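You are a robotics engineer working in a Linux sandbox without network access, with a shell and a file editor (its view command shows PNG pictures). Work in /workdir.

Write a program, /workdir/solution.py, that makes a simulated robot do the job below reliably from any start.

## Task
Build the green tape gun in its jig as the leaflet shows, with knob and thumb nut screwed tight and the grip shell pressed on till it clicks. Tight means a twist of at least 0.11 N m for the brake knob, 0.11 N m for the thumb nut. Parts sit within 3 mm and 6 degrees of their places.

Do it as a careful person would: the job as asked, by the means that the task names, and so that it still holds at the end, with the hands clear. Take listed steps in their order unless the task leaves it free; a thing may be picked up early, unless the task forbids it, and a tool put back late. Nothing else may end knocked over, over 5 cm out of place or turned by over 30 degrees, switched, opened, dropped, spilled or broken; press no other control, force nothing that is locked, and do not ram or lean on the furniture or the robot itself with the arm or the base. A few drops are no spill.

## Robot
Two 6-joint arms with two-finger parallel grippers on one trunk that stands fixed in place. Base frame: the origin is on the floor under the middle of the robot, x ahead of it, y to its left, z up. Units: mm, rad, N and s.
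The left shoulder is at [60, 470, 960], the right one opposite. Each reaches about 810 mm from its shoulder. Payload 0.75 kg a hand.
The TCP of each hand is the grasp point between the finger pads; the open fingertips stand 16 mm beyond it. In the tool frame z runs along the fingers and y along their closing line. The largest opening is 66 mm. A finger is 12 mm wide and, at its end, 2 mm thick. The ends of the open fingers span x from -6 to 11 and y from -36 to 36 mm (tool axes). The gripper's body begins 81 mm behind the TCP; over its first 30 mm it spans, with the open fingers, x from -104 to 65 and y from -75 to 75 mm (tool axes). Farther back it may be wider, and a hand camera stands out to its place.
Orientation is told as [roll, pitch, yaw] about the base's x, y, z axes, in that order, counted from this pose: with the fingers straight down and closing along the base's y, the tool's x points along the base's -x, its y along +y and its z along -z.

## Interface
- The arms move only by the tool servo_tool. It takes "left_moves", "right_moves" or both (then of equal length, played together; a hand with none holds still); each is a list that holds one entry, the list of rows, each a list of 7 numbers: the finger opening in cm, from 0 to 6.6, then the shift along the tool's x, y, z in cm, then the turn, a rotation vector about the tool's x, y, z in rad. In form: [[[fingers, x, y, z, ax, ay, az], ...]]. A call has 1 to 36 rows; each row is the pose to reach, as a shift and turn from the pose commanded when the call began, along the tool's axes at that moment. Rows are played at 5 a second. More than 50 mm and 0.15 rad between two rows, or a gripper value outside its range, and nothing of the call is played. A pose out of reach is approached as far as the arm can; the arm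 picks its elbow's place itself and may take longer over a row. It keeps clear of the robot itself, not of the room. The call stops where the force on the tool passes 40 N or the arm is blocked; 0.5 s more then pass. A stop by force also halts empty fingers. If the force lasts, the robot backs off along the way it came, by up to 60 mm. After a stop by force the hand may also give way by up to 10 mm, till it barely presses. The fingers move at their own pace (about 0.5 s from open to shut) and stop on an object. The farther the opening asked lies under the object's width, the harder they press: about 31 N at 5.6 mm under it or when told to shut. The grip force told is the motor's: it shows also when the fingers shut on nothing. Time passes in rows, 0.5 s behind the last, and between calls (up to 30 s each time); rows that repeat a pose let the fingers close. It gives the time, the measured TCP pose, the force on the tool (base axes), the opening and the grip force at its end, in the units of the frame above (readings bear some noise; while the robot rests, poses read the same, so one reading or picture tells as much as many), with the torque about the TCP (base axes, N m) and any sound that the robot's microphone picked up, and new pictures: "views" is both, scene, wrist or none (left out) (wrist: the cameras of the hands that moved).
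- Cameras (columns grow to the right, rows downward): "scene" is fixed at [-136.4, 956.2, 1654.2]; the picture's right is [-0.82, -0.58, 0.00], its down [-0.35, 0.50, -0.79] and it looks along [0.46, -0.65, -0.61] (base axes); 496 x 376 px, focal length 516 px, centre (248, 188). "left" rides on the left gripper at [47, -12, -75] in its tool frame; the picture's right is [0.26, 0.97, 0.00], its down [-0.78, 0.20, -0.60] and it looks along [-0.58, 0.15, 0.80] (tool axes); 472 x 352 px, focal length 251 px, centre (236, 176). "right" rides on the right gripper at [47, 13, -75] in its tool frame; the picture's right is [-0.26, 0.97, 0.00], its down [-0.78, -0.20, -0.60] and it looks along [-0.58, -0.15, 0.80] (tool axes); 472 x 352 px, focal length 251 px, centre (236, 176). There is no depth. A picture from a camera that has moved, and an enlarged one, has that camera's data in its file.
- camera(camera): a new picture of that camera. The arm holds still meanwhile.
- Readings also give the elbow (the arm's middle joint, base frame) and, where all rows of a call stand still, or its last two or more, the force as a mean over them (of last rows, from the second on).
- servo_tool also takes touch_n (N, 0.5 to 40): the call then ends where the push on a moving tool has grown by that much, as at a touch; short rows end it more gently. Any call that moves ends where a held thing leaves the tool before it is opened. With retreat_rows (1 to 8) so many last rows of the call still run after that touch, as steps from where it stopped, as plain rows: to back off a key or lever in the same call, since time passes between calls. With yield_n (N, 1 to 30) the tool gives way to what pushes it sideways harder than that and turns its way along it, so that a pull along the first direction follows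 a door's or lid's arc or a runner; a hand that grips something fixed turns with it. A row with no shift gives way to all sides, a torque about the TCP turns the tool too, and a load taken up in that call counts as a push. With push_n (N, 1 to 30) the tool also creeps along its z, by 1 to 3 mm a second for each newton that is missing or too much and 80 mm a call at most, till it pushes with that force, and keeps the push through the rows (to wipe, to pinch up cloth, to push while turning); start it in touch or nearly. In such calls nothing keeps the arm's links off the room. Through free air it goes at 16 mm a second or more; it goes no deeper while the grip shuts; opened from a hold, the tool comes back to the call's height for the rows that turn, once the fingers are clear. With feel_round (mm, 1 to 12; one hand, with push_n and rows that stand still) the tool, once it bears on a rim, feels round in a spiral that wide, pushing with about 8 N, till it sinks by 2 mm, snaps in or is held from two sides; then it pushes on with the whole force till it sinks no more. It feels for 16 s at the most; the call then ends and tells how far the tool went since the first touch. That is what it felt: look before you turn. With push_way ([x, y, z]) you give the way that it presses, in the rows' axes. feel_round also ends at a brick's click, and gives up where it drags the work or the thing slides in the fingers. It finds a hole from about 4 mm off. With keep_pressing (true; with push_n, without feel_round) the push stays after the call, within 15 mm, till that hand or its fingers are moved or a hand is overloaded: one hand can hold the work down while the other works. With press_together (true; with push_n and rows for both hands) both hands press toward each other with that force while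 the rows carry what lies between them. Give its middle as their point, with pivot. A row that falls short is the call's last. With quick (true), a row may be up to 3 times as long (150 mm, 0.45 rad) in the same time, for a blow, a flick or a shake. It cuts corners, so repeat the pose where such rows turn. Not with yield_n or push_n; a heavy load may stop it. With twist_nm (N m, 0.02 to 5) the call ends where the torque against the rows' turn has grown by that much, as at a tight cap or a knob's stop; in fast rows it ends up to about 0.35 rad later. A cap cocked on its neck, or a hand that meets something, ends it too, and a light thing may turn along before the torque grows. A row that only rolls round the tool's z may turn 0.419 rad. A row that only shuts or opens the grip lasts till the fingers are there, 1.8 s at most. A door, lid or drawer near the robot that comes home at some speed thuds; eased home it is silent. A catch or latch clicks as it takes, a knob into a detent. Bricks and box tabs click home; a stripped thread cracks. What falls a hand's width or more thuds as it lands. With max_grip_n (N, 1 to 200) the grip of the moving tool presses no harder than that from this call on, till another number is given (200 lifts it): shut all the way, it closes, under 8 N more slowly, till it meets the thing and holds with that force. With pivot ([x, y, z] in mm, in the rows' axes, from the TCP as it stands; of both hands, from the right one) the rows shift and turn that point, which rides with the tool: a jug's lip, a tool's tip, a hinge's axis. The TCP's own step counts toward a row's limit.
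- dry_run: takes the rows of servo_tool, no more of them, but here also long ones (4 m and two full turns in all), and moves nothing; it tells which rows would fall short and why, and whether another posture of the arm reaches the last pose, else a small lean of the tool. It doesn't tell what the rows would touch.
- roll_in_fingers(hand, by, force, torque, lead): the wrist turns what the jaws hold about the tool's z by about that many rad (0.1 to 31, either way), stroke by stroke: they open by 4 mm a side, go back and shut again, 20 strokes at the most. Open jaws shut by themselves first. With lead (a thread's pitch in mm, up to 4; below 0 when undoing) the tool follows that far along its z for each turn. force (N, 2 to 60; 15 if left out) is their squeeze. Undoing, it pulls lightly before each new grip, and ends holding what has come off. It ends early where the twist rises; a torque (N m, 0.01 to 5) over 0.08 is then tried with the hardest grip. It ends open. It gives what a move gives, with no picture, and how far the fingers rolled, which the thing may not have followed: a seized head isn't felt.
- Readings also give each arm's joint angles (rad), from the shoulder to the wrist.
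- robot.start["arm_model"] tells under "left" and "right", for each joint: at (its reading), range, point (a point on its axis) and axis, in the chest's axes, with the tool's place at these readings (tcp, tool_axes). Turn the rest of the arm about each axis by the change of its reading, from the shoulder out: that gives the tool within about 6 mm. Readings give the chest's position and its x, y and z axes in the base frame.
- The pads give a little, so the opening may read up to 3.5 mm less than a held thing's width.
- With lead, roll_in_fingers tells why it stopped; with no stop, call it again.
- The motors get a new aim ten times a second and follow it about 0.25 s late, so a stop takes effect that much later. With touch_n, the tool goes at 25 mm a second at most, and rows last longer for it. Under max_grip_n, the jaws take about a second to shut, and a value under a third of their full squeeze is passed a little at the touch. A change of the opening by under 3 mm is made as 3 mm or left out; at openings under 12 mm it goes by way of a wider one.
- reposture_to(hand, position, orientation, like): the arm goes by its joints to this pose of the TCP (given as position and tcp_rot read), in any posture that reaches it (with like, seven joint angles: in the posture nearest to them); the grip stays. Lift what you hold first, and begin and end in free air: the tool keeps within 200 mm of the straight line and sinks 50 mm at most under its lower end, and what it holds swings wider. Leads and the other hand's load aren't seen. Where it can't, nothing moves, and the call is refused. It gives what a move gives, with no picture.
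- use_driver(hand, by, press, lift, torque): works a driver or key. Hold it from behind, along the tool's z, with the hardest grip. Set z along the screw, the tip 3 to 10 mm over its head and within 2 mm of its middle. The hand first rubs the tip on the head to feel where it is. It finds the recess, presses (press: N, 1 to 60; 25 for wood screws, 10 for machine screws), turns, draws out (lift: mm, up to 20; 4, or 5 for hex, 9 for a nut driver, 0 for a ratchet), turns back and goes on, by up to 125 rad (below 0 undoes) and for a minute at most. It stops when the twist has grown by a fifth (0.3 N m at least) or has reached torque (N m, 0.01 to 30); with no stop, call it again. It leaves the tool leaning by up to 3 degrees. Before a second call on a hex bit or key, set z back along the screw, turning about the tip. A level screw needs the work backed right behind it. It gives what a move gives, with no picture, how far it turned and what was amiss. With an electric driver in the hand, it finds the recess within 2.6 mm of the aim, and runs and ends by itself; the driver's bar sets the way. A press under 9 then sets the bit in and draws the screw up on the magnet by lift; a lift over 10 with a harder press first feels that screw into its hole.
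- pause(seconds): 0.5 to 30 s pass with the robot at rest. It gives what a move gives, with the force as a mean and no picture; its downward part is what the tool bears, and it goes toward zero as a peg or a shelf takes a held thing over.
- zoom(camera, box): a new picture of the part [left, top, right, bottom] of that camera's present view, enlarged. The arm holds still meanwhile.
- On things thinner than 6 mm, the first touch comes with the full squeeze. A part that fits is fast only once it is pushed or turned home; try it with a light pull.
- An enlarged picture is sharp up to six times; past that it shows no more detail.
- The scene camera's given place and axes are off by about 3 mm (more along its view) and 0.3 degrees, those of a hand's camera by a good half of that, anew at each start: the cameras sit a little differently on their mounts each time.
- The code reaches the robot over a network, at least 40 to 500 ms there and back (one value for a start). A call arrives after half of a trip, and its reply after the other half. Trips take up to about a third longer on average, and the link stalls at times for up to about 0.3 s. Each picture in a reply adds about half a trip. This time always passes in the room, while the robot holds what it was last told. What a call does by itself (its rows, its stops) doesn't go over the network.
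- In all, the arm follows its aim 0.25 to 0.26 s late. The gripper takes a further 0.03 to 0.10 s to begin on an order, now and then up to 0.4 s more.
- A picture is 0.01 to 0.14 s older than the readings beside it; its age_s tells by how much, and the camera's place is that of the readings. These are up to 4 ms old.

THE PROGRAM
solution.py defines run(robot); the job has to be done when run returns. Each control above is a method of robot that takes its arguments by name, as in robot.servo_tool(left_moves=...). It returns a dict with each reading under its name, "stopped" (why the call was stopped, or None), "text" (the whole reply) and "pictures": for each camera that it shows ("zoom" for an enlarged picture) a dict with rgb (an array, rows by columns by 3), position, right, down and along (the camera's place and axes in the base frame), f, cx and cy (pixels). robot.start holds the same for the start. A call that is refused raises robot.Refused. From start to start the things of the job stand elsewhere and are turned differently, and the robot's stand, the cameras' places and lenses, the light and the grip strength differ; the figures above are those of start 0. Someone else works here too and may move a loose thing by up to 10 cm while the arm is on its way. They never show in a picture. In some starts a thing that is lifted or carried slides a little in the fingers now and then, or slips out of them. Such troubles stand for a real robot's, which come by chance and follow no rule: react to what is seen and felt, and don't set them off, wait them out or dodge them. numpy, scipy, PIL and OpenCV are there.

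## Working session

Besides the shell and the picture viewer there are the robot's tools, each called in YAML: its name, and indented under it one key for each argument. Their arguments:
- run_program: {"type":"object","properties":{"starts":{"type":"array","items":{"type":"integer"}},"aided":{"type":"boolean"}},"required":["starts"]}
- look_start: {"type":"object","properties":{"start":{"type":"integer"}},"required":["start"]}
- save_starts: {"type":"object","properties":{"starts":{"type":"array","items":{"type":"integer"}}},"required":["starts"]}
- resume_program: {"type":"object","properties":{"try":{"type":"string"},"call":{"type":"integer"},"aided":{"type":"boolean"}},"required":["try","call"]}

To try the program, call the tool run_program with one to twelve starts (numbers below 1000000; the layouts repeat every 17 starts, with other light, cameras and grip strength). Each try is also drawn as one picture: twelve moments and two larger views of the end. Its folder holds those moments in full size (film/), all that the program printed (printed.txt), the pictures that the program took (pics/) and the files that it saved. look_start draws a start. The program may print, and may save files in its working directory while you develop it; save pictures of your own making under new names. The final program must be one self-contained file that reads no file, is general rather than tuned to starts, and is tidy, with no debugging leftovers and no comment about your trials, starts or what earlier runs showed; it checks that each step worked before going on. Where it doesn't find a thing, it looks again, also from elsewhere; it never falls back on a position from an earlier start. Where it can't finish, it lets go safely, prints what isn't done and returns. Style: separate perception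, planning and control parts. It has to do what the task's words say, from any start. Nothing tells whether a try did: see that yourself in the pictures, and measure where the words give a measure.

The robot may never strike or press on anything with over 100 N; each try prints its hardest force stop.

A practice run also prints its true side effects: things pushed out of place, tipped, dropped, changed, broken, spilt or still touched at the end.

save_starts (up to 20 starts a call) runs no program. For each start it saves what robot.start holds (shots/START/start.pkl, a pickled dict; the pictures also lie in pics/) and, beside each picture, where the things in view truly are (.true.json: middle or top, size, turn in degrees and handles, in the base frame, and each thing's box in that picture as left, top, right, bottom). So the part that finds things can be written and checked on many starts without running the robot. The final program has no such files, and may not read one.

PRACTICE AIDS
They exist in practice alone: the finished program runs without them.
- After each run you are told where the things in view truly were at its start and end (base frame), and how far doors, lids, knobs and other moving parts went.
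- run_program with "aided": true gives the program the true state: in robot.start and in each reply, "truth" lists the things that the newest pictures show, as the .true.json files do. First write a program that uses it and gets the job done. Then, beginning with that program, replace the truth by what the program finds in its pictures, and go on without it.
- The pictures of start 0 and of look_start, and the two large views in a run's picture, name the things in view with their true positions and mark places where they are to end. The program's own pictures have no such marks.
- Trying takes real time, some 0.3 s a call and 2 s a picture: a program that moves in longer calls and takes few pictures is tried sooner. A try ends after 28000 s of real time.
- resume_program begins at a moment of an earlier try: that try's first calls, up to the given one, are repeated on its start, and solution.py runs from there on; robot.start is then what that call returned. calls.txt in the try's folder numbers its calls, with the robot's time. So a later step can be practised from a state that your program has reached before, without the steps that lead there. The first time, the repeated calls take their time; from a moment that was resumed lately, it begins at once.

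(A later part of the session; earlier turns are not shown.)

View /workdir/runs/047_start154/film.png

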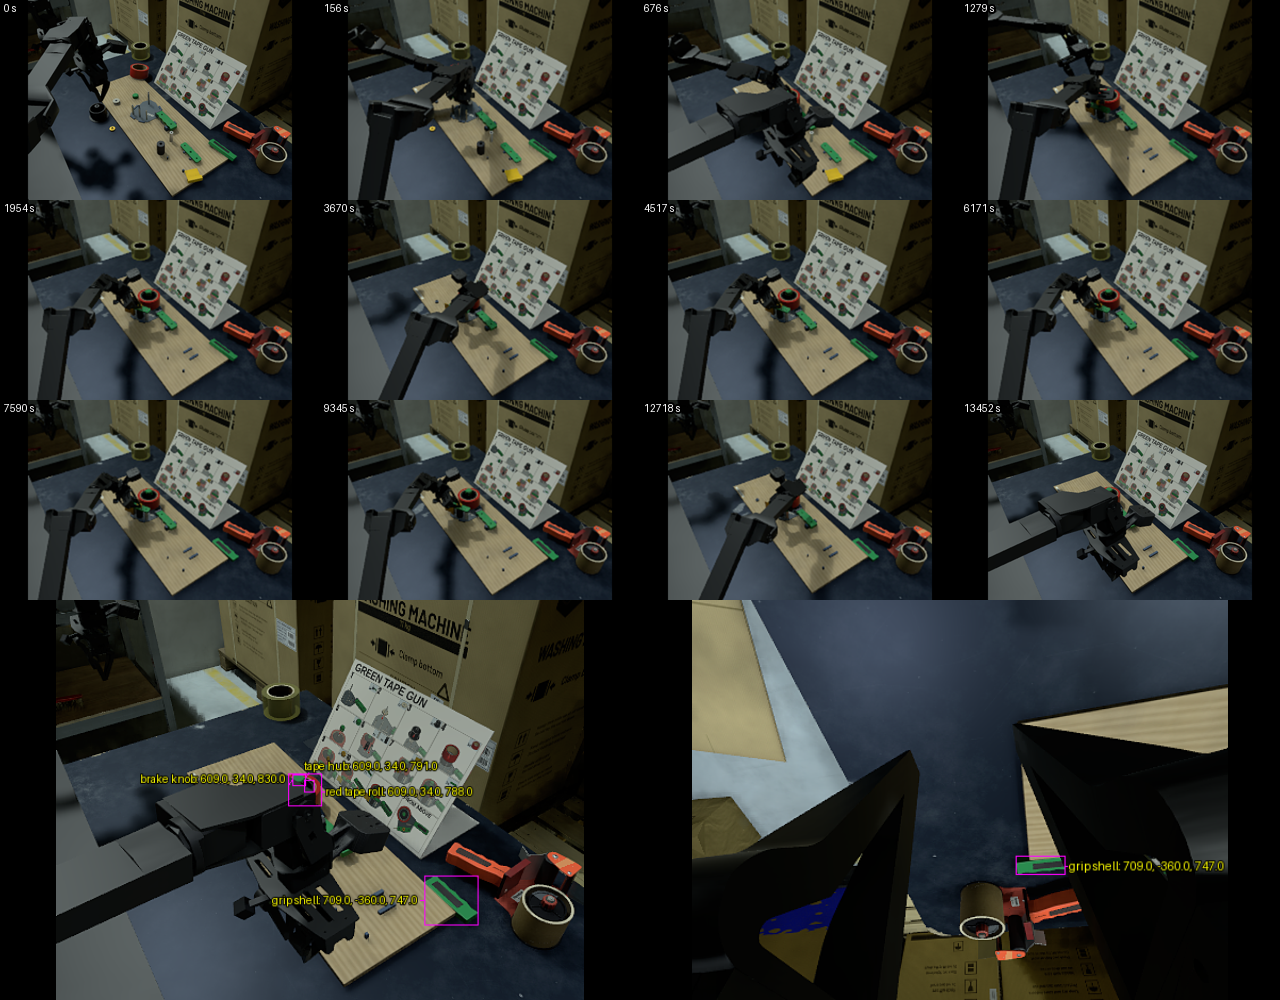

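View /workdir/runs/047_start158/film.png

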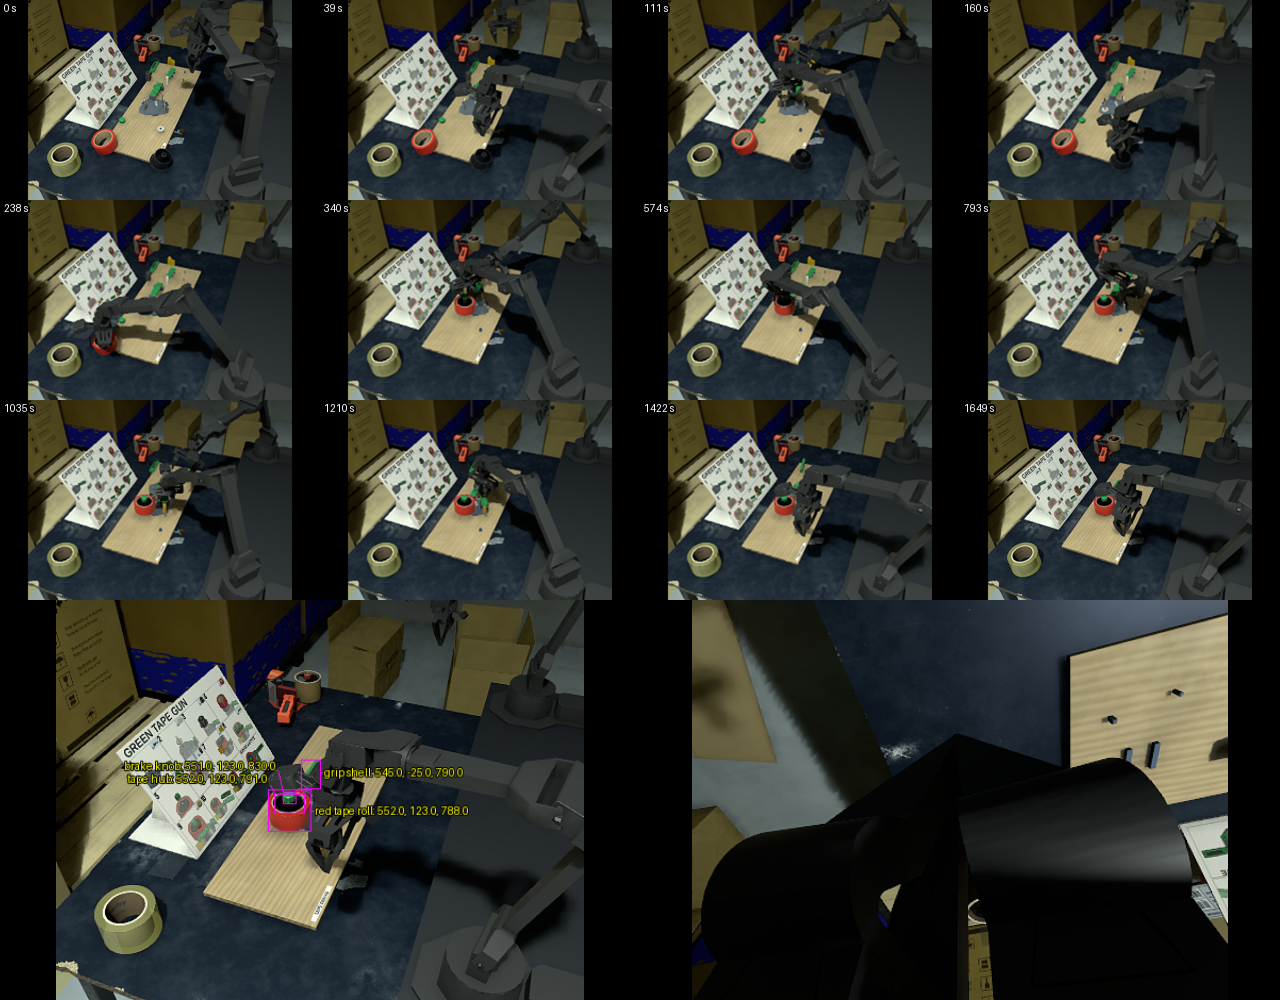

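```bash
cd /workdir && cat src/80_job.py
```

```text
# ======================================================================
# The job: every step is checked, and a failed one is taken up afresh
# ======================================================================

# Base-frame views for the left arm (x, y, z, heading, lean); the right arm mirrors them.
PARK = (330, 430, 1020, 0, 0)
SURVEY = np.array([(330, 430, 990, -70, 5), (500, 430, 1010, -70, 5), (410, 320, 1050, -10, -20),
                   (480, 220, 980, 50, 0), (340, 130, 1000, -30, -10), (440, 170, 1010, -55, 0)])
SURVEY_SHIFTS = [(0, 0, 0, 0, 0), (-45, -35, -20, 25, 0), (20, 50, -15, -20, 12)]
SEARCH_ORDER = ("roll", "hub", "shell", "cheek", "wiper", "rubber", "knob", "washer", "nut", "guide")
SQUEEZE = dict(washer=8, hub=25, roll=30, knob=20, guide=20, rubber=20, wiper=22, cheek=28, nut=20, shell=28)
STEPS_PER_PART, SETBACKS_PER_GRIP = 30, 4
SNUG, TIGHT = 0.1, 0.18


class Setback(Exception):
    """A step did not work out."""


def expect(condition, complaint):
    if not condition:
        raise Setback(complaint)


def expect_done(stopped):
    expect(not stopped, f"the arm was stopped ({stopped})")


class Job:
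    def __init__(self, robot):
        self.robot = robot
        self.calibration = Calibration(robot.start)
        self.scene = Scene()
        self.eyes = Eyes(robot, self.calibration, self.scene)
        self.planner = Planner(self.calibration)
        self.arms = {side: Arm(robot, side, self.calibration) for side in SIDES}
        self.searches = self.setbacks = 0
        self.failed_picks, self.duds = [], []
        self.misfit = self.at_post = False

    def trace(self, *what):
        pass

    # ---- getting about

    def other(self, arm):
        return self.arms[opposite(arm.side)]

    @staticmethod
    def posture(arm, view):
        x, y, z, heading, lean = view
        sign = 1 if arm.side == "left" else -1
        return arm.linkage.solve(rigid(tool_rotation(sign * heading, lean), [x, sign * y, z]))

    def obstacles(self, without=None):
        return Obstacles(self.scene.clouds(without))

    @staticmethod
    def hand_body(arm):
        return Placed(arm.pose, None, hand_mesh(int(round(arm.width))), "hand")

    def arm_cloud(self, arm):
        """Points on an arm's hand and forearm, and on what it holds."""
        ball = FOREARM_RADIUS * unit(grid(*[np.linspace(-1, 1, 4)] * 3))
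        forearm = self.calibration.forearm(arm.side, arm.joints)[:, None] + ball
        clouds = [apply(arm.pose, self.hand_body(arm).mesh.cloud), *forearm]
        return np.concatenate(clouds + ([apply(arm.pose @ arm.held, arm.part.mesh.cloud)] if arm.part else []))

    def way_to(self, arm, joints):
        """The clearest way past the things and the other arm: (room to spare, joints to pass through)."""
        points, margins = roomy(hand_cloud(int(max(arm.width, arm.opening))))
        if arm.part:
            load = apply(arm.held, arm.part.mesh.cloud[::12])
            points, margins = np.r_[points, load], np.r_[margins, np.full(len(load), 6.0)]
        obstacles = Obstacles(self.scene.clouds() + [self.arm_cloud(self.other(arm))])
        return self.planner.way(arm.side, arm.goal, joints, (points, margins), obstacles)

    def travel(self, arm, joints):
        expect(arm.linkage.room(joints) > -0.05, "the place is out of reach")
        stopped = arm.sweep(self.way_to(arm, joints)[1], 22 if arm.part else 32)
        if stopped == ASTRAY:
            arm.jump(joints - [0, 0.2, 0, 0, 0, 0])
            stopped = arm.sweep([arm.goal, joints], 22)
        expect_done(stopped)

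    def come_over(self, arm, pose, offset):
        """Travel to the offset from the pose, or to as much of it as is within reach."""
        self.park(self.other(arm))
        choices = arm.readings_for(np.array([shifted(pose, share * offset) for share in (1, 0.8, 0.6, 0.4)]))
        self.travel(arm, choices[np.argmax(arm.linkage.room(choices) > 0)])

    def park(self, arm):
        joints = self.posture(arm, PARK)
        if np.abs(joints - arm.goal).max() > 0.1:
            self.travel(arm, joints)

    # ---- finding things

    def tour(self, shift, move):
        """Pictures of the table from both hands: (side, picture, joints, opening)."""
        views = []
        for arm in self.arms.values():
            for view in SURVEY + shift:
                move(arm, self.posture(arm, view))
                views.append((arm.side, self.eyes.picture(arm.side), arm.joints, arm.width))
            move(arm, self.posture(arm, PARK))
        return views

    def get_bearings(self):
        """Look the table over: where the board, the cameras, the hands and the parts truly are."""
        for arm in self.arms.values():
            arm.jump(self.posture(arm, PARK))
        for shift in SURVEY_SHIFTS:
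            views = self.tour(shift, lambda arm, joints: arm.sweep([arm.goal, joints], 36))
            shots = self.eyes.orient(views)
            if shots:
                self.scene.note_surroundings(shots, self.calibration.base)
                for name in SEARCH_ORDER:
                    self.note_part(PARTS[name], shots)
                self.scene.note_clutter(shots)
                return
        raise Setback("the board with the jig was not found")

    def note_part(self, part, shots):
        body = find_part(part, shots, self.scene.others(part.name), self.duds)
        if body is not None:
            self.scene.put(part, body.pose)
            self.trace("found", part, apply(body.pose, part.mesh.centre))

    def search(self, part):
        """Look for a lost part: on its post if it was lost there, and over the table from other places each time."""
        for arm in self.arms.values():
            arm.opening = WIDEST
            self.park(arm)
        self.searches += 1
        if self.at_post and self.searches % 2:
            self.scene.put(part, self.scene.seat(part))
            self.see_seated(part)
        else:
            shift = SURVEY_SHIFTS[self.searches % len(SURVEY_SHIFTS)]
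            self.note_part(part, self.eyes.placed_shots(self.tour(shift, self.travel)))
            expect(part.name in self.scene.bodies, "not found")

    def watch(self, arm, targets, anew=False):
        """Bring the other hand to where its camera sees the targets from the side, or from a new side."""
        watcher = self.other(arm)
        watching = self.eyes.has_in_view(watcher, targets.mean(0))
        if watching and not anew:
            return
        eyes = np.array([(hand.pose @ CAMERA_MOUNTS[hand.side])[:3, 3] for hand in (arm, watcher)[:1 + watching]])
        poses = self.planner.viewpoints(watcher.side, targets, eyes, Obstacles(self.scene.clouds() + [self.arm_cloud(arm)]))
        watcher.opening = WIDEST
        for joints in map(watcher.readings_for, poses[:12]):
            if watcher.linkage.room(joints) > 0 and self.way_to(watcher, joints)[0] > -0.3:
                with contextlib.suppress(Setback):
                    self.travel(watcher, joints)
                return

    def look_at(self, part, pose, first, also=None):
        """Shots of a part that should be at the pose: from the first arm, and from the other if it has it in view."""
        centre = apply(pose, part.mesh.centre)
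        focus = centre if also is None else (centre + also) / 2
        radius = part.mesh.radius + np.linalg.norm(focus - centre) + 10
        arms = [first] + [self.other(first)] * self.eyes.has_in_view(self.other(first), centre)
        body = Placed(pose, None, part.mesh, part.name)
        return self.eyes.look({arm: [body, self.hand_body(self.other(arm))] for arm in arms}, focus, radius)

    def examine(self, arm, part, pose, measure, looks, also=None):
        """Measure a part that should be at the pose; while in doubt, the other hand looks from elsewhere."""
        for look in range(looks):
            if look:
                self.watch(arm, sight_marks(part, pose), anew=True)
            shots = self.look_at(part, pose, arm, also)
            match = measure(shots, self.scene.others(part.name))
            arm.seen_from(match.eye)
            self.trace("held" if arm.part else "seen", part, shots, *match[:3])
            confirmed = match.support > 0.7 or shots[0].camera is not shots[-1].camera or is_near(part, match.pose, pose, 8, 20)
            if is_sure(match) and confirmed:
                break
        return match

    def see_lying(self, arm, part):
        """Measure a loose part from close by; it counts as lost if it is not there."""
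        pose = self.scene.bodies[part.name].pose
        match = self.examine(arm, part, pose, functools.partial(measure_lying, part, pose), 2)
        del self.scene.bodies[part.name]
        self.duds = [] if is_sure(match) else self.duds + [apply(pose, part.mesh.centre)]
        expect(is_sure(match), "not where it was")
        self.scene.put(part, match.pose)
        return match.pose

    def see_held(self, arm, also=None):
        """Measure how the part lies in the hand; returns its pose."""
        self.check_hold(arm)
        match = self.examine(arm, arm.part, arm.pose @ arm.held,
                             lambda *seen: measure_held(arm.part, arm.pose, arm.held, arm.width, *seen), 2, also)
        if is_sure(match) or match.support > 0.4 and is_near(arm.part, match.pose, arm.pose @ arm.held, 8, 15):
            arm.held = inverse(arm.pose) @ match.pose
        return arm.pose @ arm.held

    # ---- taking and passing on

    def check_hold(self, arm):
        if arm.width < 0.5 * arm.span:
            arm.part = None
            raise Setback("slipped out of the fingers")

    def shut_on(self, arm, part, pose, target, grasp, leeway):
        """Grip the part, which centres it between the fingers; they open again unless it is as wide as it should be."""
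        opening = arm.opening
        arm.relax()
        arm.squeeze(SQUEEZE[part.name])
        self.trace("shut", part, arm.width, grasp.width)
        if not 0.7 * grasp.width - 1 < arm.width < grasp.width + leeway:
            arm.open_to(opening)
            return False
        aside = apply(inverse(arm.pose) @ target, FINGERTIP) * [0, 1, 0]
        arm.part, arm.held, arm.span = part, shifted(inverse(arm.pose) @ pose, -aside), grasp.width
        return True

    def shunned(self, pick):
        """The extra cost of a pick that is like one that has failed."""
        return sum(6.0 for pose in self.failed_picks if np.less(gap(pose, pick.pose), (12, 20)).all())

    def approach_part(self, part, option):
        """Come over the planned pose and look again; that pose moved with the part, or None if it lies otherwise."""
        arm, planned = self.arms[option.side], self.scene.bodies[part.name].pose
        arm.opening = option.opening
        self.come_over(arm, option.pose, 40 * approach(option.pose))
        pose = nearest_equivalent(part, self.see_lying(arm, part), planned)
        self.scene.put(part, pose)
        target = pose @ inverse(planned) @ option.pose
        in_reach = arm.linkage.room(arm.readings_for(target, arm.goal)) > 0.005
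        return target if in_reach and is_near(part, pose, planned, 6, 9) else None

    def pick(self, part):
        self.scene.put(part, right_way_up(part, self.scene.bodies[part.name].pose))
        surroundings = self.scene.bodies[part.name].pose, self.obstacles(), self.obstacles(part.name)
        self.planner.may_flip = surroundings[0][2, 2] < 0.7
        pick = self.planner.route(part, *surroundings, self.shunned)
        if pick is None or len(self.failed_picks) > 2 and not self.at_post:
            return self.nudge(part, self.planner.nudge(part, *surroundings))
        target = self.approach_part(part, pick)
        if target is None:
            return
        arm, way, pose = self.arms[pick.side], approach(target), self.scene.bodies[part.name].pose
        self.failed_picks.append(target)
        stopped = arm.close_in(target, way, 14)
        self.trace("at grasp", part, arm.side, arm.miss(target), pick.cost, pick.grasp.cost)
        if stopped or not self.shut_on(arm, part, pose, target, pick.grasp, 7):
            arm.shift(40 * way)
            raise Setback("the fingers missed it")
        del self.scene.bodies[part.name]
        arm.shift(UP * max(40, self.at_post * (ENTRY[part.name] + 12 - mouth_of(part, pose)[2])))
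        self.failed_picks, self.misfit, self.at_post, self.setbacks = [], False, False, 0
        self.see_held(arm)

    def nudge(self, part, plan):
        """Slide a part that cannot be taken as it lies along the table."""
        self.failed_picks = []
        if plan is None:
            del self.scene.bodies[part.name]
            raise Setback("no hand can take it as it seems to lie")
        arm, result = self.arms[plan.start.side], plan.stops[-1] @ inverse(self.scene.bodies[part.name].pose)
        target = self.approach_part(part, plan.start)
        if target is None:
            return
        stopped = arm.close_in(target, approach(target), 14)
        if plan.presses and not stopped:
            arm.touch_down(8)
            arm.bear(3)
            arm.bear(4)
        if not (stopped or any(arm.shift(leg, 5) for leg in plan.legs)):
            self.scene.put(part, result @ self.scene.bodies[part.name].pose)
        self.trace("nudged", part, plan.legs, plan.presses, apply(arm.pose, FINGERTIP))
        arm.relax()
        arm.shift(8 * (UP if plan.presses else -unit(plan.legs[0])))
        arm.shift(40 * approach(target))
        arm.open_to(WIDEST)
        self.see_lying(arm, part)

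    def pass_on(self, arm):
        """Bring the held part one step nearer to its seat; one that gets no further is laid down, to be taken afresh."""
        self.check_hold(arm)
        move = self.planner.next_move(arm.side, arm.part, Grasp(inverse(arm.held), arm.width, 0), self.obstacles())
        self.trace("move", arm.part, arm.side, move and move[0])
        if move is None or self.setbacks == SETBACKS_PER_GRIP:
            part = arm.part
            self.lay_aside(arm)
            self.see_lying(arm, part)
        else:
            {"seat": self.seat, "hand over": self.hand_over, "set down": self.set_down}[move[0]](arm, move[1])

    def hand_over(self, giver, meeting):
        part, taker, taking = giver.part, self.other(giver), meeting.taking
        self.park(taker)
        self.travel(giver, giver.readings_for(meeting.place))
        giver.relax()
        self.check_hold(giver)
        expected = giver.pose @ giver.held
        taker.opening = taking.opening
        self.travel(taker, taker.readings_for(expected @ taking.pose @ rigid(None, -UP * 45)))
        blockers = [self.hand_body(giver), Placed(expected, None, part.mesh, part.name)]
        shots = self.eyes.look({taker: blockers}, apply(expected, part.mesh.centre), part.mesh.radius + 12)
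        match = measure_offered(part, expected, shots, self.scene.others())
        self.trace("offered", part, shots, *match[:3])
        pose = nearest_equivalent(part, match.pose, expected)
        target, back = pose @ taking.pose, -(pose @ taking.pose)[:3, 2]
        waiting, as_planned = taker.pose, gap(pose, expected)[1] < 30
        if is_sure(match) and not as_planned and is_pinched(part, inverse(giver.pose) @ pose, giver.width):
            giver.held = inverse(giver.pose) @ pose
        taken = is_sure(match) and as_planned and not taker.close_in(target, back, 22)
        self.trace("at grasp", part, taker.side, taker.miss(target))
        if not (taken and self.shut_on(taker, part, pose, target, taking.grasp, 2)):
            taker.glide(waiting)
            self.park(taker)
            giver.open_to(0)
            self.see_held(giver)
            raise Setback("the other hand could not take it over")
        giver.part = None
        giver.open_to(giver.width + 14)
        giver.shift(-50 * giver.pose[:3, 2])
        self.see_held(taker)
        self.park(giver)

    def let_go(self, arm, spare=10):
        """Open the fingers and draw them back."""
        part, pose = arm.part, arm.pose @ arm.held
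        arm.relax()
        arm.open_to(arm.width + spare)
        arm.part = None
        self.scene.put(part, pose)
        arm.shift(42 * approach(arm.pose))

    def set_down(self, arm, option):
        place = option.pose @ arm.held
        self.come_over(arm, option.pose, UP * 30)
        self.watch(arm, sight_marks(arm.part, arm.pose @ arm.held))
        self.see_held(arm)
        arm.glide(nearest_equivalent(arm.part, place, arm.pose @ arm.held) @ inverse(arm.held), 5)
        self.let_go(arm)

    def lay_aside(self, arm):
        """Lay the part on a free spot of the board, in whatever way the hand can."""
        part = arm.part
        option = self.planner.lay_down(arm.side, part, Grasp(inverse(arm.held), arm.width, 0), self.obstacles())
        expect(np.isfinite(option.cost), "no place to lay it down")
        self.come_over(arm, option.pose, UP * 30)
        arm.glide(option.pose, 5)
        self.let_go(arm)

    # ---- seating

    def line_up(self, arm, slant):
        """Hold the part over its post, a shade against the way it would skid; returns the seat, turned as the part is."""
        part = arm.part
        for _ in range(3):
            pose = self.see_held(arm, tip_of(part))
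            seat = nearest_equivalent(part, self.scene.seat(part), pose) @ slant
            above = shifted(seat, UP * hover_height(part) - 0.5 * arm.lean())
            miss, tilt = mouth_of(part, above) - mouth_of(part, pose), gap(seat, pose)[1]
            self.trace("line up", part, miss, tilt)
            expect(np.linalg.norm(miss[:2]) < 25 and tilt < 25, "it has shifted in the fingers")
            expect_done(arm.settle(above @ inverse(arm.held), UP, 0.8))
            if np.linalg.norm(miss[:2]) < 2.5 and miss[2] < HOVER - 1 and tilt < 2:
                break
        return seat

    def lower(self, arm, seat, enough, reach=0.0):
        """Lower the part to the pose; while it stays above the height that is enough, press and rub it, so far each way."""
        def mouth():
            return mouth_of(arm.part, arm.pose @ arm.held)

        arm.glide(seat @ inverse(arm.held), 4)
        self.trace("lower", arm.part, 0, mouth() - mouth_of(arm.part, seat))
        if mouth()[2] < enough:
            return True
        for force, side in ((3, -1), (3, 1), (5, -1), (7, 1), (9, 0)):
            arm.bear(force)
            if side and mouth()[2] >= enough and (reach or not arm.part.round):
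                off = (mouth() - mouth_of(arm.part, seat)) @ arm.lean()
                arm.rub(seat[:3, 3], side * reach - off, 0 if arm.part.round else 3)
            self.trace("lower", arm.part, force, mouth() - mouth_of(arm.part, seat))
            if mouth()[2] < enough or np.linalg.norm((mouth() - mouth_of(arm.part, seat))[:2]) > 8:
                break
        sunk = mouth()[2] < enough
        arm.relax()
        return sunk

    def let_settle(self, arm, seat):
        """Ease the fingers so that the part can sink onto its pegs; they shut again unless it does.  Returns its pose."""
        arm.open_to(arm.width + 5)
        pose = self.see_held(arm, tip_of(arm.part))
        if is_on_post(arm.part, seat, pose):
            return pose
        arm.squeeze(SQUEEZE[arm.part.name])
        return self.see_held(arm, tip_of(arm.part))

    def enter(self, arm, seat):
        """Get the lined-up part started on its post and see that it is; returns its height over the seat."""
        part = arm.part
        start = shifted(seat, UP * max(hover_height(part) - HOVER - 6.5, RELEASE.get(part.name, 0)) - 0.5 * arm.lean())
        for _ in range(2):
            sunk = self.lower(arm, start, ENTRY[part.name] - 2.3, 3.0)
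            pose = self.see_held(arm, tip_of(part))
            if part.name in SLANTS and not is_on_post(part, seat, pose) and is_on_post(part, seat, shifted(pose, -4.5 * UP)):
                pose = self.let_settle(arm, seat)
            if is_on_post(part, seat, pose):
                return mouth_of(part, pose)[2] - part.seat[2, 3]
            if not (sunk and is_on_post(part, seat, shifted(pose, -3.5 * UP))):
                break
        arm.shift(UP * (ENTRY[part.name] + 16 - mouth_of(part, pose)[2]))
        self.at_post = False
        raise Setback("it did not go onto its post")

    def seat(self, arm, option):
        """Slip the part over its post, see that it went on, lower it and let go."""
        part = arm.part
        release, hover, planned = RELEASE.get(part.name, 0), hover_height(part), option.pose @ arm.held
        slant = rigid(nearest_equivalent(part, part.seat, planned)[:3, :3].T @ planned[:3, :3])
        arrival = shifted(option.pose, UP * (hover + 2.5 - release))
        self.come_over(arm, arrival, UP * 16)
        expect_done(arm.glide(arrival, 6))
        self.watch(arm, sight_marks(part, shifted(part.seat, UP * hover)))
        seat = self.line_up(arm, slant)
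        self.at_post, self.searches = True, 0
        height = self.enter(arm, seat)
        seat = nearest_equivalent(part, self.scene.seat(part), seat) @ slant
        while height > release + 3:
            height = max(height - 9, release)
            if not self.lower(arm, shifted(seat, UP * height), part.seat[2, 3] + height + 3.5):
                break
        self.let_go(arm)
        self.scene.put(part, shifted(seat, UP * (release if part.name in THREADED else 0)))

    def see_seated(self, part):
        """Look at the part on its post; returns how high above its seat it is."""
        arm = min(self.arms.values(), key=lambda arm: gap(arm.pose, part.seat)[0])
        pose = self.scene.bodies[part.name].pose
        arm.open_to(WIDEST)
        self.watch(arm, sight_marks(part, pose))
        if not self.eyes.has_in_view(arm, apply(pose, part.mesh.centre)):
            arm = self.other(arm)
        seat = nearest_equivalent(part, self.scene.seat(part), pose)
        match = self.examine(arm, part, pose, functools.partial(measure_seated, part, seat), 3)
        del self.scene.bodies[part.name]
        expect(is_sure(match), "not seen on its post")
        self.scene.put(part, match.pose)
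        expect(is_on_post(part, seat, match.pose), "it is not on its post")
        return (centred(part, match.pose) - centred(part, seat))[2, 3]

    # ---- making fast

    def screw(self, part):
        """Turn the part down its thread stroke by stroke, until it twice withstands the full twist."""
        side, poses = self.planner.stroke(part, self.obstacles(part.name))
        expect(side, "no hand can turn it")
        arm, opening = self.arms[side], GRASPS[part.name][0].width + 12
        height = (centred(part, self.scene.bodies[part.name].pose) - centred(part, part.seat))[2, 3]
        arm.opening = opening
        self.come_over(arm, shifted(poses[len(poses) // 2], UP * height), UP * 30)
        self.eyes.look({arm: []}, top_of(part), 40)
        poses = self.scene.frame.pose @ poses
        arm.glide(shifted(poses[len(poses) // 2], UP * height))
        arm.pass_through(shifted(poses[len(poses) // 2::-2], UP * height))
        turned, stops = 0.0, 0
        while stops < 3:
            expect(turned < 10 * 360, "it does not come tight")
            start = shifted(poses[0], UP * max(height - turned / 360, 0))
            if np.linalg.norm(arm.miss(start)) > 2.5:
                expect_done(arm.settle(start, UP, 2.0))
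            first, arm.opening = arm.pose, 0
            self.trace("stroke", part, arm.miss(start), stops, turned)
            step, twist, grip = (3, TIGHT, FULL_GRIP) if stops else (7.4, SNUG, 16)
            stopped = arm.pass_through(screwed(first, self.scene.seat(part), 5 * (len(poses) - 1), step),
                                       fingers_first=True, twist_nm=twist, max_grip_n=grip)
            angle, width = gap(first, arm.pose)[1], arm.width
            self.trace("turned", part, angle, width, stopped)
            turned += angle
            stops = stops + 1 if stopped and "torque" in stopped and (angle < 15 or stops < 2) else 0
            arm.opening = opening
            if stopped:
                arm.open_to(opening)
            back = shifted(poses[:int(angle / 5) + 1], UP * max(height - turned / 360, 0))
            arm.pass_through(np.r_[back[:0:-2], back[:1], back[:1]], fingers_first=True, quick=True, max_grip_n=FULL_GRIP)
            if abs(width - GRASPS[part.name][0].width) > 4:
                arm.shift(UP * 30)
                raise Setback("the fingers missed it")
        self.scene.put(part, self.scene.seat(part))
        arm.shift(UP * 16)
        arm.pass_through(shifted(poses[:len(poses) // 2], UP * 16))
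        arm.shift(30 * approach(arm.pose))

    def push_down(self, part, place, forces):
        """Press on a place of the part with the shut fingertips, harder each time, until it clicks; True if it did."""
        option = self.planner.touch(place + UP * 9, self.obstacles(part.name), [-UP * 15])
        expect(np.isfinite(option.cost), "no hand can press on it")
        arm = self.arms[option.side]
        arm.opening = 0
        self.come_over(arm, option.pose, UP * 20)
        expect_done(arm.settle(option.pose, UP, 1.5))
        arm.touch_down(11)
        self.trace("touch", part, apply(arm.pose, FINGERTIP) - place)
        for force in forces:
            if arm.clicked or arm.bear(force):
                break
            self.trace("pushed", part, force, apply(arm.pose, FINGERTIP) - place)
        arm.relax()
        arm.shift(UP * 14)
        arm.shift(26 * approach(option.pose))
        return arm.clicked

    def press_shell(self, part, height):
        """Press on the middle of the shell, then on its ends, until it is heard to click."""
        return any(arm.clicked for arm in self.arms.values()) or any(
            self.push_down(part, apply(self.scene.seat(part), [x, 0, part.height + height]), range(6, 31, 4))
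            for x in (0, 28, -28))

    def finish(self, part):
        """Bring a part that is on its post all the way home; True once it is there."""
        height = self.see_seated(part)
        if part.name == "shell":
            self.misfit = not self.press_shell(part, max(height, 0))
            return not self.misfit
        if part.name in THREADED:
            self.screw(part)
            self.calibration.loosen(3, 1)
            height = self.see_seated(part)
        elif height > 2.5:
            self.push_down(part, top_of(part) + UP * height, (3, 6))
            height = self.see_seated(part)
        self.misfit = height > 2.5 and part.name not in THREADED
        return height < 2.5

    # ---- the whole

    def step(self, part):
        """Do what comes next for the part; True when it is fitted."""
        holders = [arm for arm in self.arms.values() if arm.part]
        if holders:
            self.pass_on(holders[0])
        elif part.name not in self.scene.bodies:
            self.search(part)
        elif is_on_post(part, self.scene.seat(part), self.scene.bodies[part.name].pose) and not self.misfit:
            return self.finish(part)
        else:
            self.pick(part)
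        return False

    def fit(self, part):
        self.failed_picks, self.at_post, self.planner.whim = [], False, 0.0
        self.calibration.loosen(0.7, 0.2)
        for arm in self.arms.values():
            arm.clicked = False
        for _ in range(STEPS_PER_PART):
            try:
                if self.step(part):
                    self.scene.note_fitted(part)
                    return True
            except Exception as trouble:
                print(f"{part.name}: {trouble}")
                self.setbacks += 1
                self.planner.whim = min(self.planner.whim + 0.6, 2.0)
        return False

    def stand_back(self):
        """Lay down whatever is held and take both hands clear."""
        for arm in self.arms.values():
            for action in (self.lay_aside, self.park) if arm.part else (self.park,):
                try:
                    action(arm)
                except Exception as trouble:
                    print(f"{arm.side} hand: {trouble}")


def run(robot):
    job, left = Job(robot), list(PARTS)
    try:
        job.get_bearings()
        while left and job.fit(PARTS[left[0]]):
            left.pop(0)
    except Exception as trouble:
        print(trouble)
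    job.stand_back()
    print("Not done: " + ", ".join(left) if left else "The tape gun is built.")
```

```bash
cd /workdir && cat src/60_control.py; head -5 runs/047_start154/calls.txt | cut -c1-400; ls -la --time-style=full-iso runs/047_start15*/printed.txt runs/047_start15*/solution.py runs/046_start15*/printed.txt runs/046_start15*/solution.py runs/045*/printed.txt; nproc
```

```text
# ======================================================================
# Control: soft arms, moved so that their readings arrive where they should
# ======================================================================


FULL_GRIP = 200
ASTRAY, CROSSED = "it could not keep to its way", "the other arm is in its way"


def eased(steps):
    """Shares of a move for about so many full steps, starting and ending gently."""
    speeds = np.r_[0.4, np.ones(max(int(np.ceil(steps - 1.0)), 1)), 0.45, 0.15]
    return np.cumsum(speeds) / speeds.sum()


class Arm:
    """One arm and its gripper.  Poses are true ones, in the work frame."""

    SAG = np.array([0, 32, 32, 0, 0, 0]) / 1000
    FRICTION = np.array([1.7, 15, 8.5, 3, 3.5, 4]) / 1000
    STIFFNESS = np.array([75, 280, 250, 70, 70, 70])

    def __init__(self, robot, side, calibration):
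        self.robot, self.side, self.calibration = robot, side, calibration
        self.linkage = calibration.linkages[side]
        self.clicked = False
        self.note(robot.start)
        self.aim = self.goal = self.joints
        self.sense, self.trim = np.zeros((2, 6))
        self.unsure = True
        self.error = np.eye(4)
        self.opening = WIDEST
        self.part = self.held = self.span = None

    def note(self, reply):
        turn = Rotation.from_euler("xyz", reply[self.side + "_tcp_rot"]).as_matrix() @ TOOL_DOWN
        rough = np.array(reply[self.side + "_joint angles"])[Linkage.MOVING]
        joints = self.linkage.solve(rigid(turn, reply[self.side + "_position"]), rough)
        self.joints = joints if np.abs(joints - rough).max() < 0.03 else rough
        self.width = reply[self.side + "_grip_width"]
        self.reply = reply
        self.clicked |= bool(re.search(r"heard:.*(snap|click)", reply.get("text", "")))

    def pose_at(self, joints):
        return self.calibration.tool(self.side, joints) @ self.error

    @property
    def pose(self):
        return self.pose_at(self.joints)

    def seen_from(self, camera):
        """Take note of where the hand's camera was found to be."""
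        hand = camera @ inverse(self.calibration.mounts[self.side].pose)
        self.error = inverse(self.calibration.tool(self.side, self.joints)) @ hand

    def readings_for(self, poses, near=None):
        return self.calibration.joints(self.side, poses @ inverse(self.error), near)

    def jump(self, joints):
        """Go by the robot's own joint move, which also tells exactly what the arm aims at."""
        aim = joints - self.SAG * self.linkage.loads(joints)
        pose = self.linkage.forward(aim)
        self.unsure = False
        self.note(self.robot.reposture_to(
            hand=self.side, position=pose[:3, 3].tolist(), like=np.insert(aim, 2, 0).tolist(),
            orientation=Rotation.from_matrix(pose[:3, :3] @ TOOL_DOWN).as_euler("xyz").tolist()))
        self.aim, self.goal = aim, self.joints
        self.sense, self.trim = np.zeros((2, 6))

    def subdivided(self, aims, quick):
        """The aims after the first, with more put in wherever a step is longer than a row may be."""
        rows = []
        for first, last in zip(aims, aims[1:]):
            mm, degrees = gap(*self.linkage.forward(np.array([first, last])))
            length = max(mm / 42, degrees / 7.5, np.abs(last - first).max() / 0.2) / (2.5 if quick else 1)
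            rows.extend([last] if length < 1 else self.subdivided(np.linspace(first, last, 2 + int(length)), quick))
        return np.array(rows)

    def play(self, aims, **options):
        """Send the aims as rows; returns why the robot stopped early, if it did."""
        aims = self.subdivided([self.aim, *aims], "quick" in options)
        while len(aims):
            moves = inverse(self.linkage.forward(self.aim)) @ self.linkage.forward(aims[:36])
            turns = Rotation.from_matrix(moves[:, :3, :3]).as_rotvec()
            count = np.r_[np.linalg.norm(turns, axis=1) > 2.6, True].argmax()
            rows = np.c_[np.full(len(moves), self.opening), moves[:, :3, 3]] / 10
            self.note(self.robot.servo_tool(**{self.side + "_moves": [np.c_[rows, turns][:count].tolist()]}, **options))
            self.aim, aims = aims[count - 1], aims[count:]
            astray = "out of reach" in self.reply["text"] or np.abs(self.joints - self.aim).max() > 0.6
            if self.reply["stopped"] or astray:
                self.aim = self.goal = self.joints
                self.unsure = True
                return self.reply["stopped"] or (CROSSED if "other arm" in self.reply["text"] else ASTRAY)
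        return None

    def follow(self, path, fade=False, fingers_first=False, **options):
        """Lead the readings along the path, allowing for gravity and friction."""
        if self.unsure:
            with contextlib.suppress(self.robot.Refused):
                self.jump(self.joints)
        aims = [self.aim] if fingers_first else []
        for joints, share in zip(path, np.linspace(1, 0, len(path) + 1)[1:]):
            self.sense = np.clip(self.sense + (joints - self.goal) / 0.003, -1, 1)
            self.goal = joints
            aims.append(joints - self.SAG * self.linkage.loads(joints) + self.FRICTION * self.sense
                        + self.trim * (share if fade else 1))
        self.trim = self.trim * (not fade)
        return self.play(aims, **options)

    def sweep(self, stops, speed=30.0):
        """Move by the joints through the stops, at most speed mm to a row."""
        fine = np.concatenate([np.linspace(a, b, 12) for a, b in zip(stops, stops[1:])])
        poses = self.linkage.forward(fine)
        steps = [max(mm, 6 * degrees, 300 * np.abs(turn).max()) / speed + 1e-6
                 for (mm, degrees), turn in zip(map(gap, poses, poses[1:]), np.diff(fine, axis=0))]
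        along = np.r_[0, np.cumsum(steps)]
        return self.follow(np.array([np.interp(eased(along[-1]) * along[-1], along, angles) for angles in fine.T]).T, True)

    def pass_through(self, poses, **options):
        """Move through the poses, as far as they are within reach."""
        path = [self.goal]
        for pose in poses:
            joints = self.readings_for(pose, path[-1])
            if self.linkage.room(joints) < -0.05:
                break
            path.append(joints)
        return self.follow(path[1:], **options) if len(path) > 1 else "out of reach"

    def glide(self, pose, speed=10.0, **options):
        """Move along the straight line to the pose."""
        first = self.pose_at(self.goal)
        mm, degrees = gap(first, pose)
        return self.pass_through([blend(first, pose, share) for share in eased(max(mm, 4 * degrees) / speed)], **options)

    def shift(self, offset, speed=8.0):
        return self.glide(shifted(self.pose_at(self.goal), offset), speed)

    def miss(self, pose):
        return pose[:3, 3] - self.pose[:3, 3]

    def settle(self, pose, way, tolerance):
        """Come to the pose from the given way, and again with a corrected aim until it is met."""
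        stopped = self.glide(pose)
        for _ in range(3):
            miss = self.miss(pose)
            if stopped or np.linalg.norm(miss - 0.7 * (miss @ way) * way) < tolerance:
                break
            joints = self.goal
            self.trim = self.trim + np.clip(0.5 * (joints - self.joints), -0.01, 0.01)
            out = np.nan_to_num(self.readings_for(shifted(pose, 14 * way), joints) - joints)
            back = np.where(out < 0, -1, 1) * np.clip(np.abs(out), [0.007, 0.016, 0.016, 0.014, 0.014, 0.014], 0.05)
            stopped = self.follow([joints + back * share for share in (0.6, 1, 1, 0.65, 0.3, 0.08, 0)])
        return stopped

    def close_in(self, pose, way, distance):
        """Go straight in to the pose from so far out; a hand that arrives beside it backs out and aims again."""
        aim = pose
        for attempt in range(3):
            if attempt:
                self.glide(shifted(aim, distance * way))
            stopped = self.settle(shifted(aim, distance * way), way, 1.6) or self.glide(aim, 6)
            miss = self.miss(pose)
            if stopped or np.linalg.norm(miss) < 2.0:
                break
            aim = shifted(aim, 0.7 * np.clip(miss, -4, 4))
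        return stopped

    def relax(self):
        """Aim at where the arm is, so that it neither presses nor creeps."""
        self.goal, self.sense = self.joints, np.zeros(6)
        self.follow([self.goal])

    def touch_down(self, distance):
        """Sink gently by the distance, or onto what is there."""
        self.shift(-UP * distance, 4)
        self.relax()

    def give(self, force):
        """How far the joints give under a force that pushes the fingertips up."""
        tips = self.linkage.forward(self.joints + np.r_[np.zeros((1, 6)), 1e-3 * np.eye(6)]) @ np.r_[FINGERTIP, 1]
        return force * (tips[1:, 2] - tips[0, 2]) / self.STIFFNESS

    def lean(self):
        """The level direction in which a part skids when the hand is merely lowered onto something."""
        moved = self.pose_at(self.joints + self.give(1.0)) - self.pose
        return unit((moved @ np.r_[FINGERTIP, 1])[:3] * [1, 1, 0])

    def bear(self, force):
        """Press straight down on what is under the hand with about so many newtons."""
        return self.follow(np.linspace(self.goal, self.joints - self.give(force), 5)[[1, 2, 3, 4, 4]])

    def rub(self, place, distance, degrees):
        """Slide so far the way that a part skids, twisting both ways about the upright through the place."""
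        shares = np.linspace(0, 1, 15 if degrees else 7)[1:]
        turns = spin(2, np.radians(degrees) * np.sin(2 * np.pi * shares))
        poses = rigid(None, place) @ turns @ rigid(None, -place) @ self.pose_at(self.goal)
        self.pass_through(shifted(poses, np.outer(distance * shares, self.lean())))

    def open_to(self, opening):
        self.opening = float(np.clip(opening, 0, WIDEST))
        for _ in range(3):
            self.play([self.aim], max_grip_n=FULL_GRIP)
            if self.width > self.opening - 4:
                break

    def squeeze(self, force):
        """Shut the fingers until they press with the force."""
        self.opening = 0.0
        for _ in range(4):
            self.play([self.aim], max_grip_n=force)
            if self.reply[self.side + "_finger_force"] > 0.7 * min(force, 22):
                break
1 1.9 s reposture_to
2 3.8 s reposture_to
3 7.5 s servo_tool
4 7.9 s camera
5 10.6 s servo_tool
-rw-r--r-- 1 agent agent     23 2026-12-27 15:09:53.049971130 +0000 runs/045_start142/printed.txt
-rw-r--r-- 1 agent agent     23 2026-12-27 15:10:12.577970253 +0000 runs/045_start143/printed.txt
-rw-r--r-- 1 agent agent     23 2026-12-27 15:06:37.193979925 +0000 runs/045_start144/printed.txt
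-rw-r--r-- 1 agent agent     23 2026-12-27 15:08:36.581974564 +0000 runs/045_start145/printed.txt
-rw-r--r-- 1 agent agent     23 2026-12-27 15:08:11.633975684 +0000 runs/045_start146/printed.txt
-rw-r--r-- 1 agent agent     23 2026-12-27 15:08:28.101974944 +0000 runs/045_start147/printed.txt
-rw-r--r-- 1 agent agent     92 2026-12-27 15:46:05.897873549 +0000 runs/046_start150/printed.txt
-rw-r--r-- 1 agent agent 149308 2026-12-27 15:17:00.749228211 +0000 runs/046_start150/solution.py
-rw-r--r-- 1 agent agent     23 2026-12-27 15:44:07.054106988 +0000 runs/046_start151/printed.txt
-rw-r--r-- 1 agent agent 149308 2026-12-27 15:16:52.251122256 +0000 runs/046_start151/solution.py
-rw-r--r-- 1 agent agent     23 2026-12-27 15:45:23.397875458 +0000 runs/046_start152/printed.txt
-rw-r--r-- 1 agent agent 149308 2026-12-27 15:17:20.150119456 +0000 runs/046_start152/solution.py
-rw-r--r-- 1 agent agent     23 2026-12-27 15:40:41.017888139 +0000 runs/046_start153/printed.txt
-rw-r--r-- 1 agent agent 149308 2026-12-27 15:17:00.632441630 +0000 runs/046_start153/solution.py
-rw-r--r-- 1 agent agent    804 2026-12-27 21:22:54.597040941 +0000 runs/047_start154/printed.txt
-rw-r--r-- 1 agent agent 149308 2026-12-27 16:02:11.639166600 +0000 runs/047_start154/solution.py
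-rw-r--r-- 1 agent agent     57 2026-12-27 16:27:40.549761517 +0000 runs/047_start155/printed.txt
-rw-r--r-- 1 agent agent 149308 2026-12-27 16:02:28.454594805 +0000 runs/047_start155/solution.py
-rw-r--r-- 1 agent agent     23 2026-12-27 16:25:55.189766249 +0000 runs/047_start156/printed.txt
-rw-r--r-- 1 agent agent 149308 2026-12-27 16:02:11.707741835 +0000 runs/047_start156/solution.py
-rw-r--r-- 1 agent agent     23 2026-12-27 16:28:10.625760167 +0000 runs/047_start157/printed.txt
-rw-r--r-- 1 agent agent 149308 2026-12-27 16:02:11.469899529 +0000 runs/047_start157/solution.py
-rw-r--r-- 1 agent agent     47 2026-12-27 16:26:54.929763566 +0000 runs/047_start158/printed.txt
-rw-r--r-- 1 agent agent 149308 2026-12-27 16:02:11.563723533 +0000 runs/047_start158/solution.py
2
```

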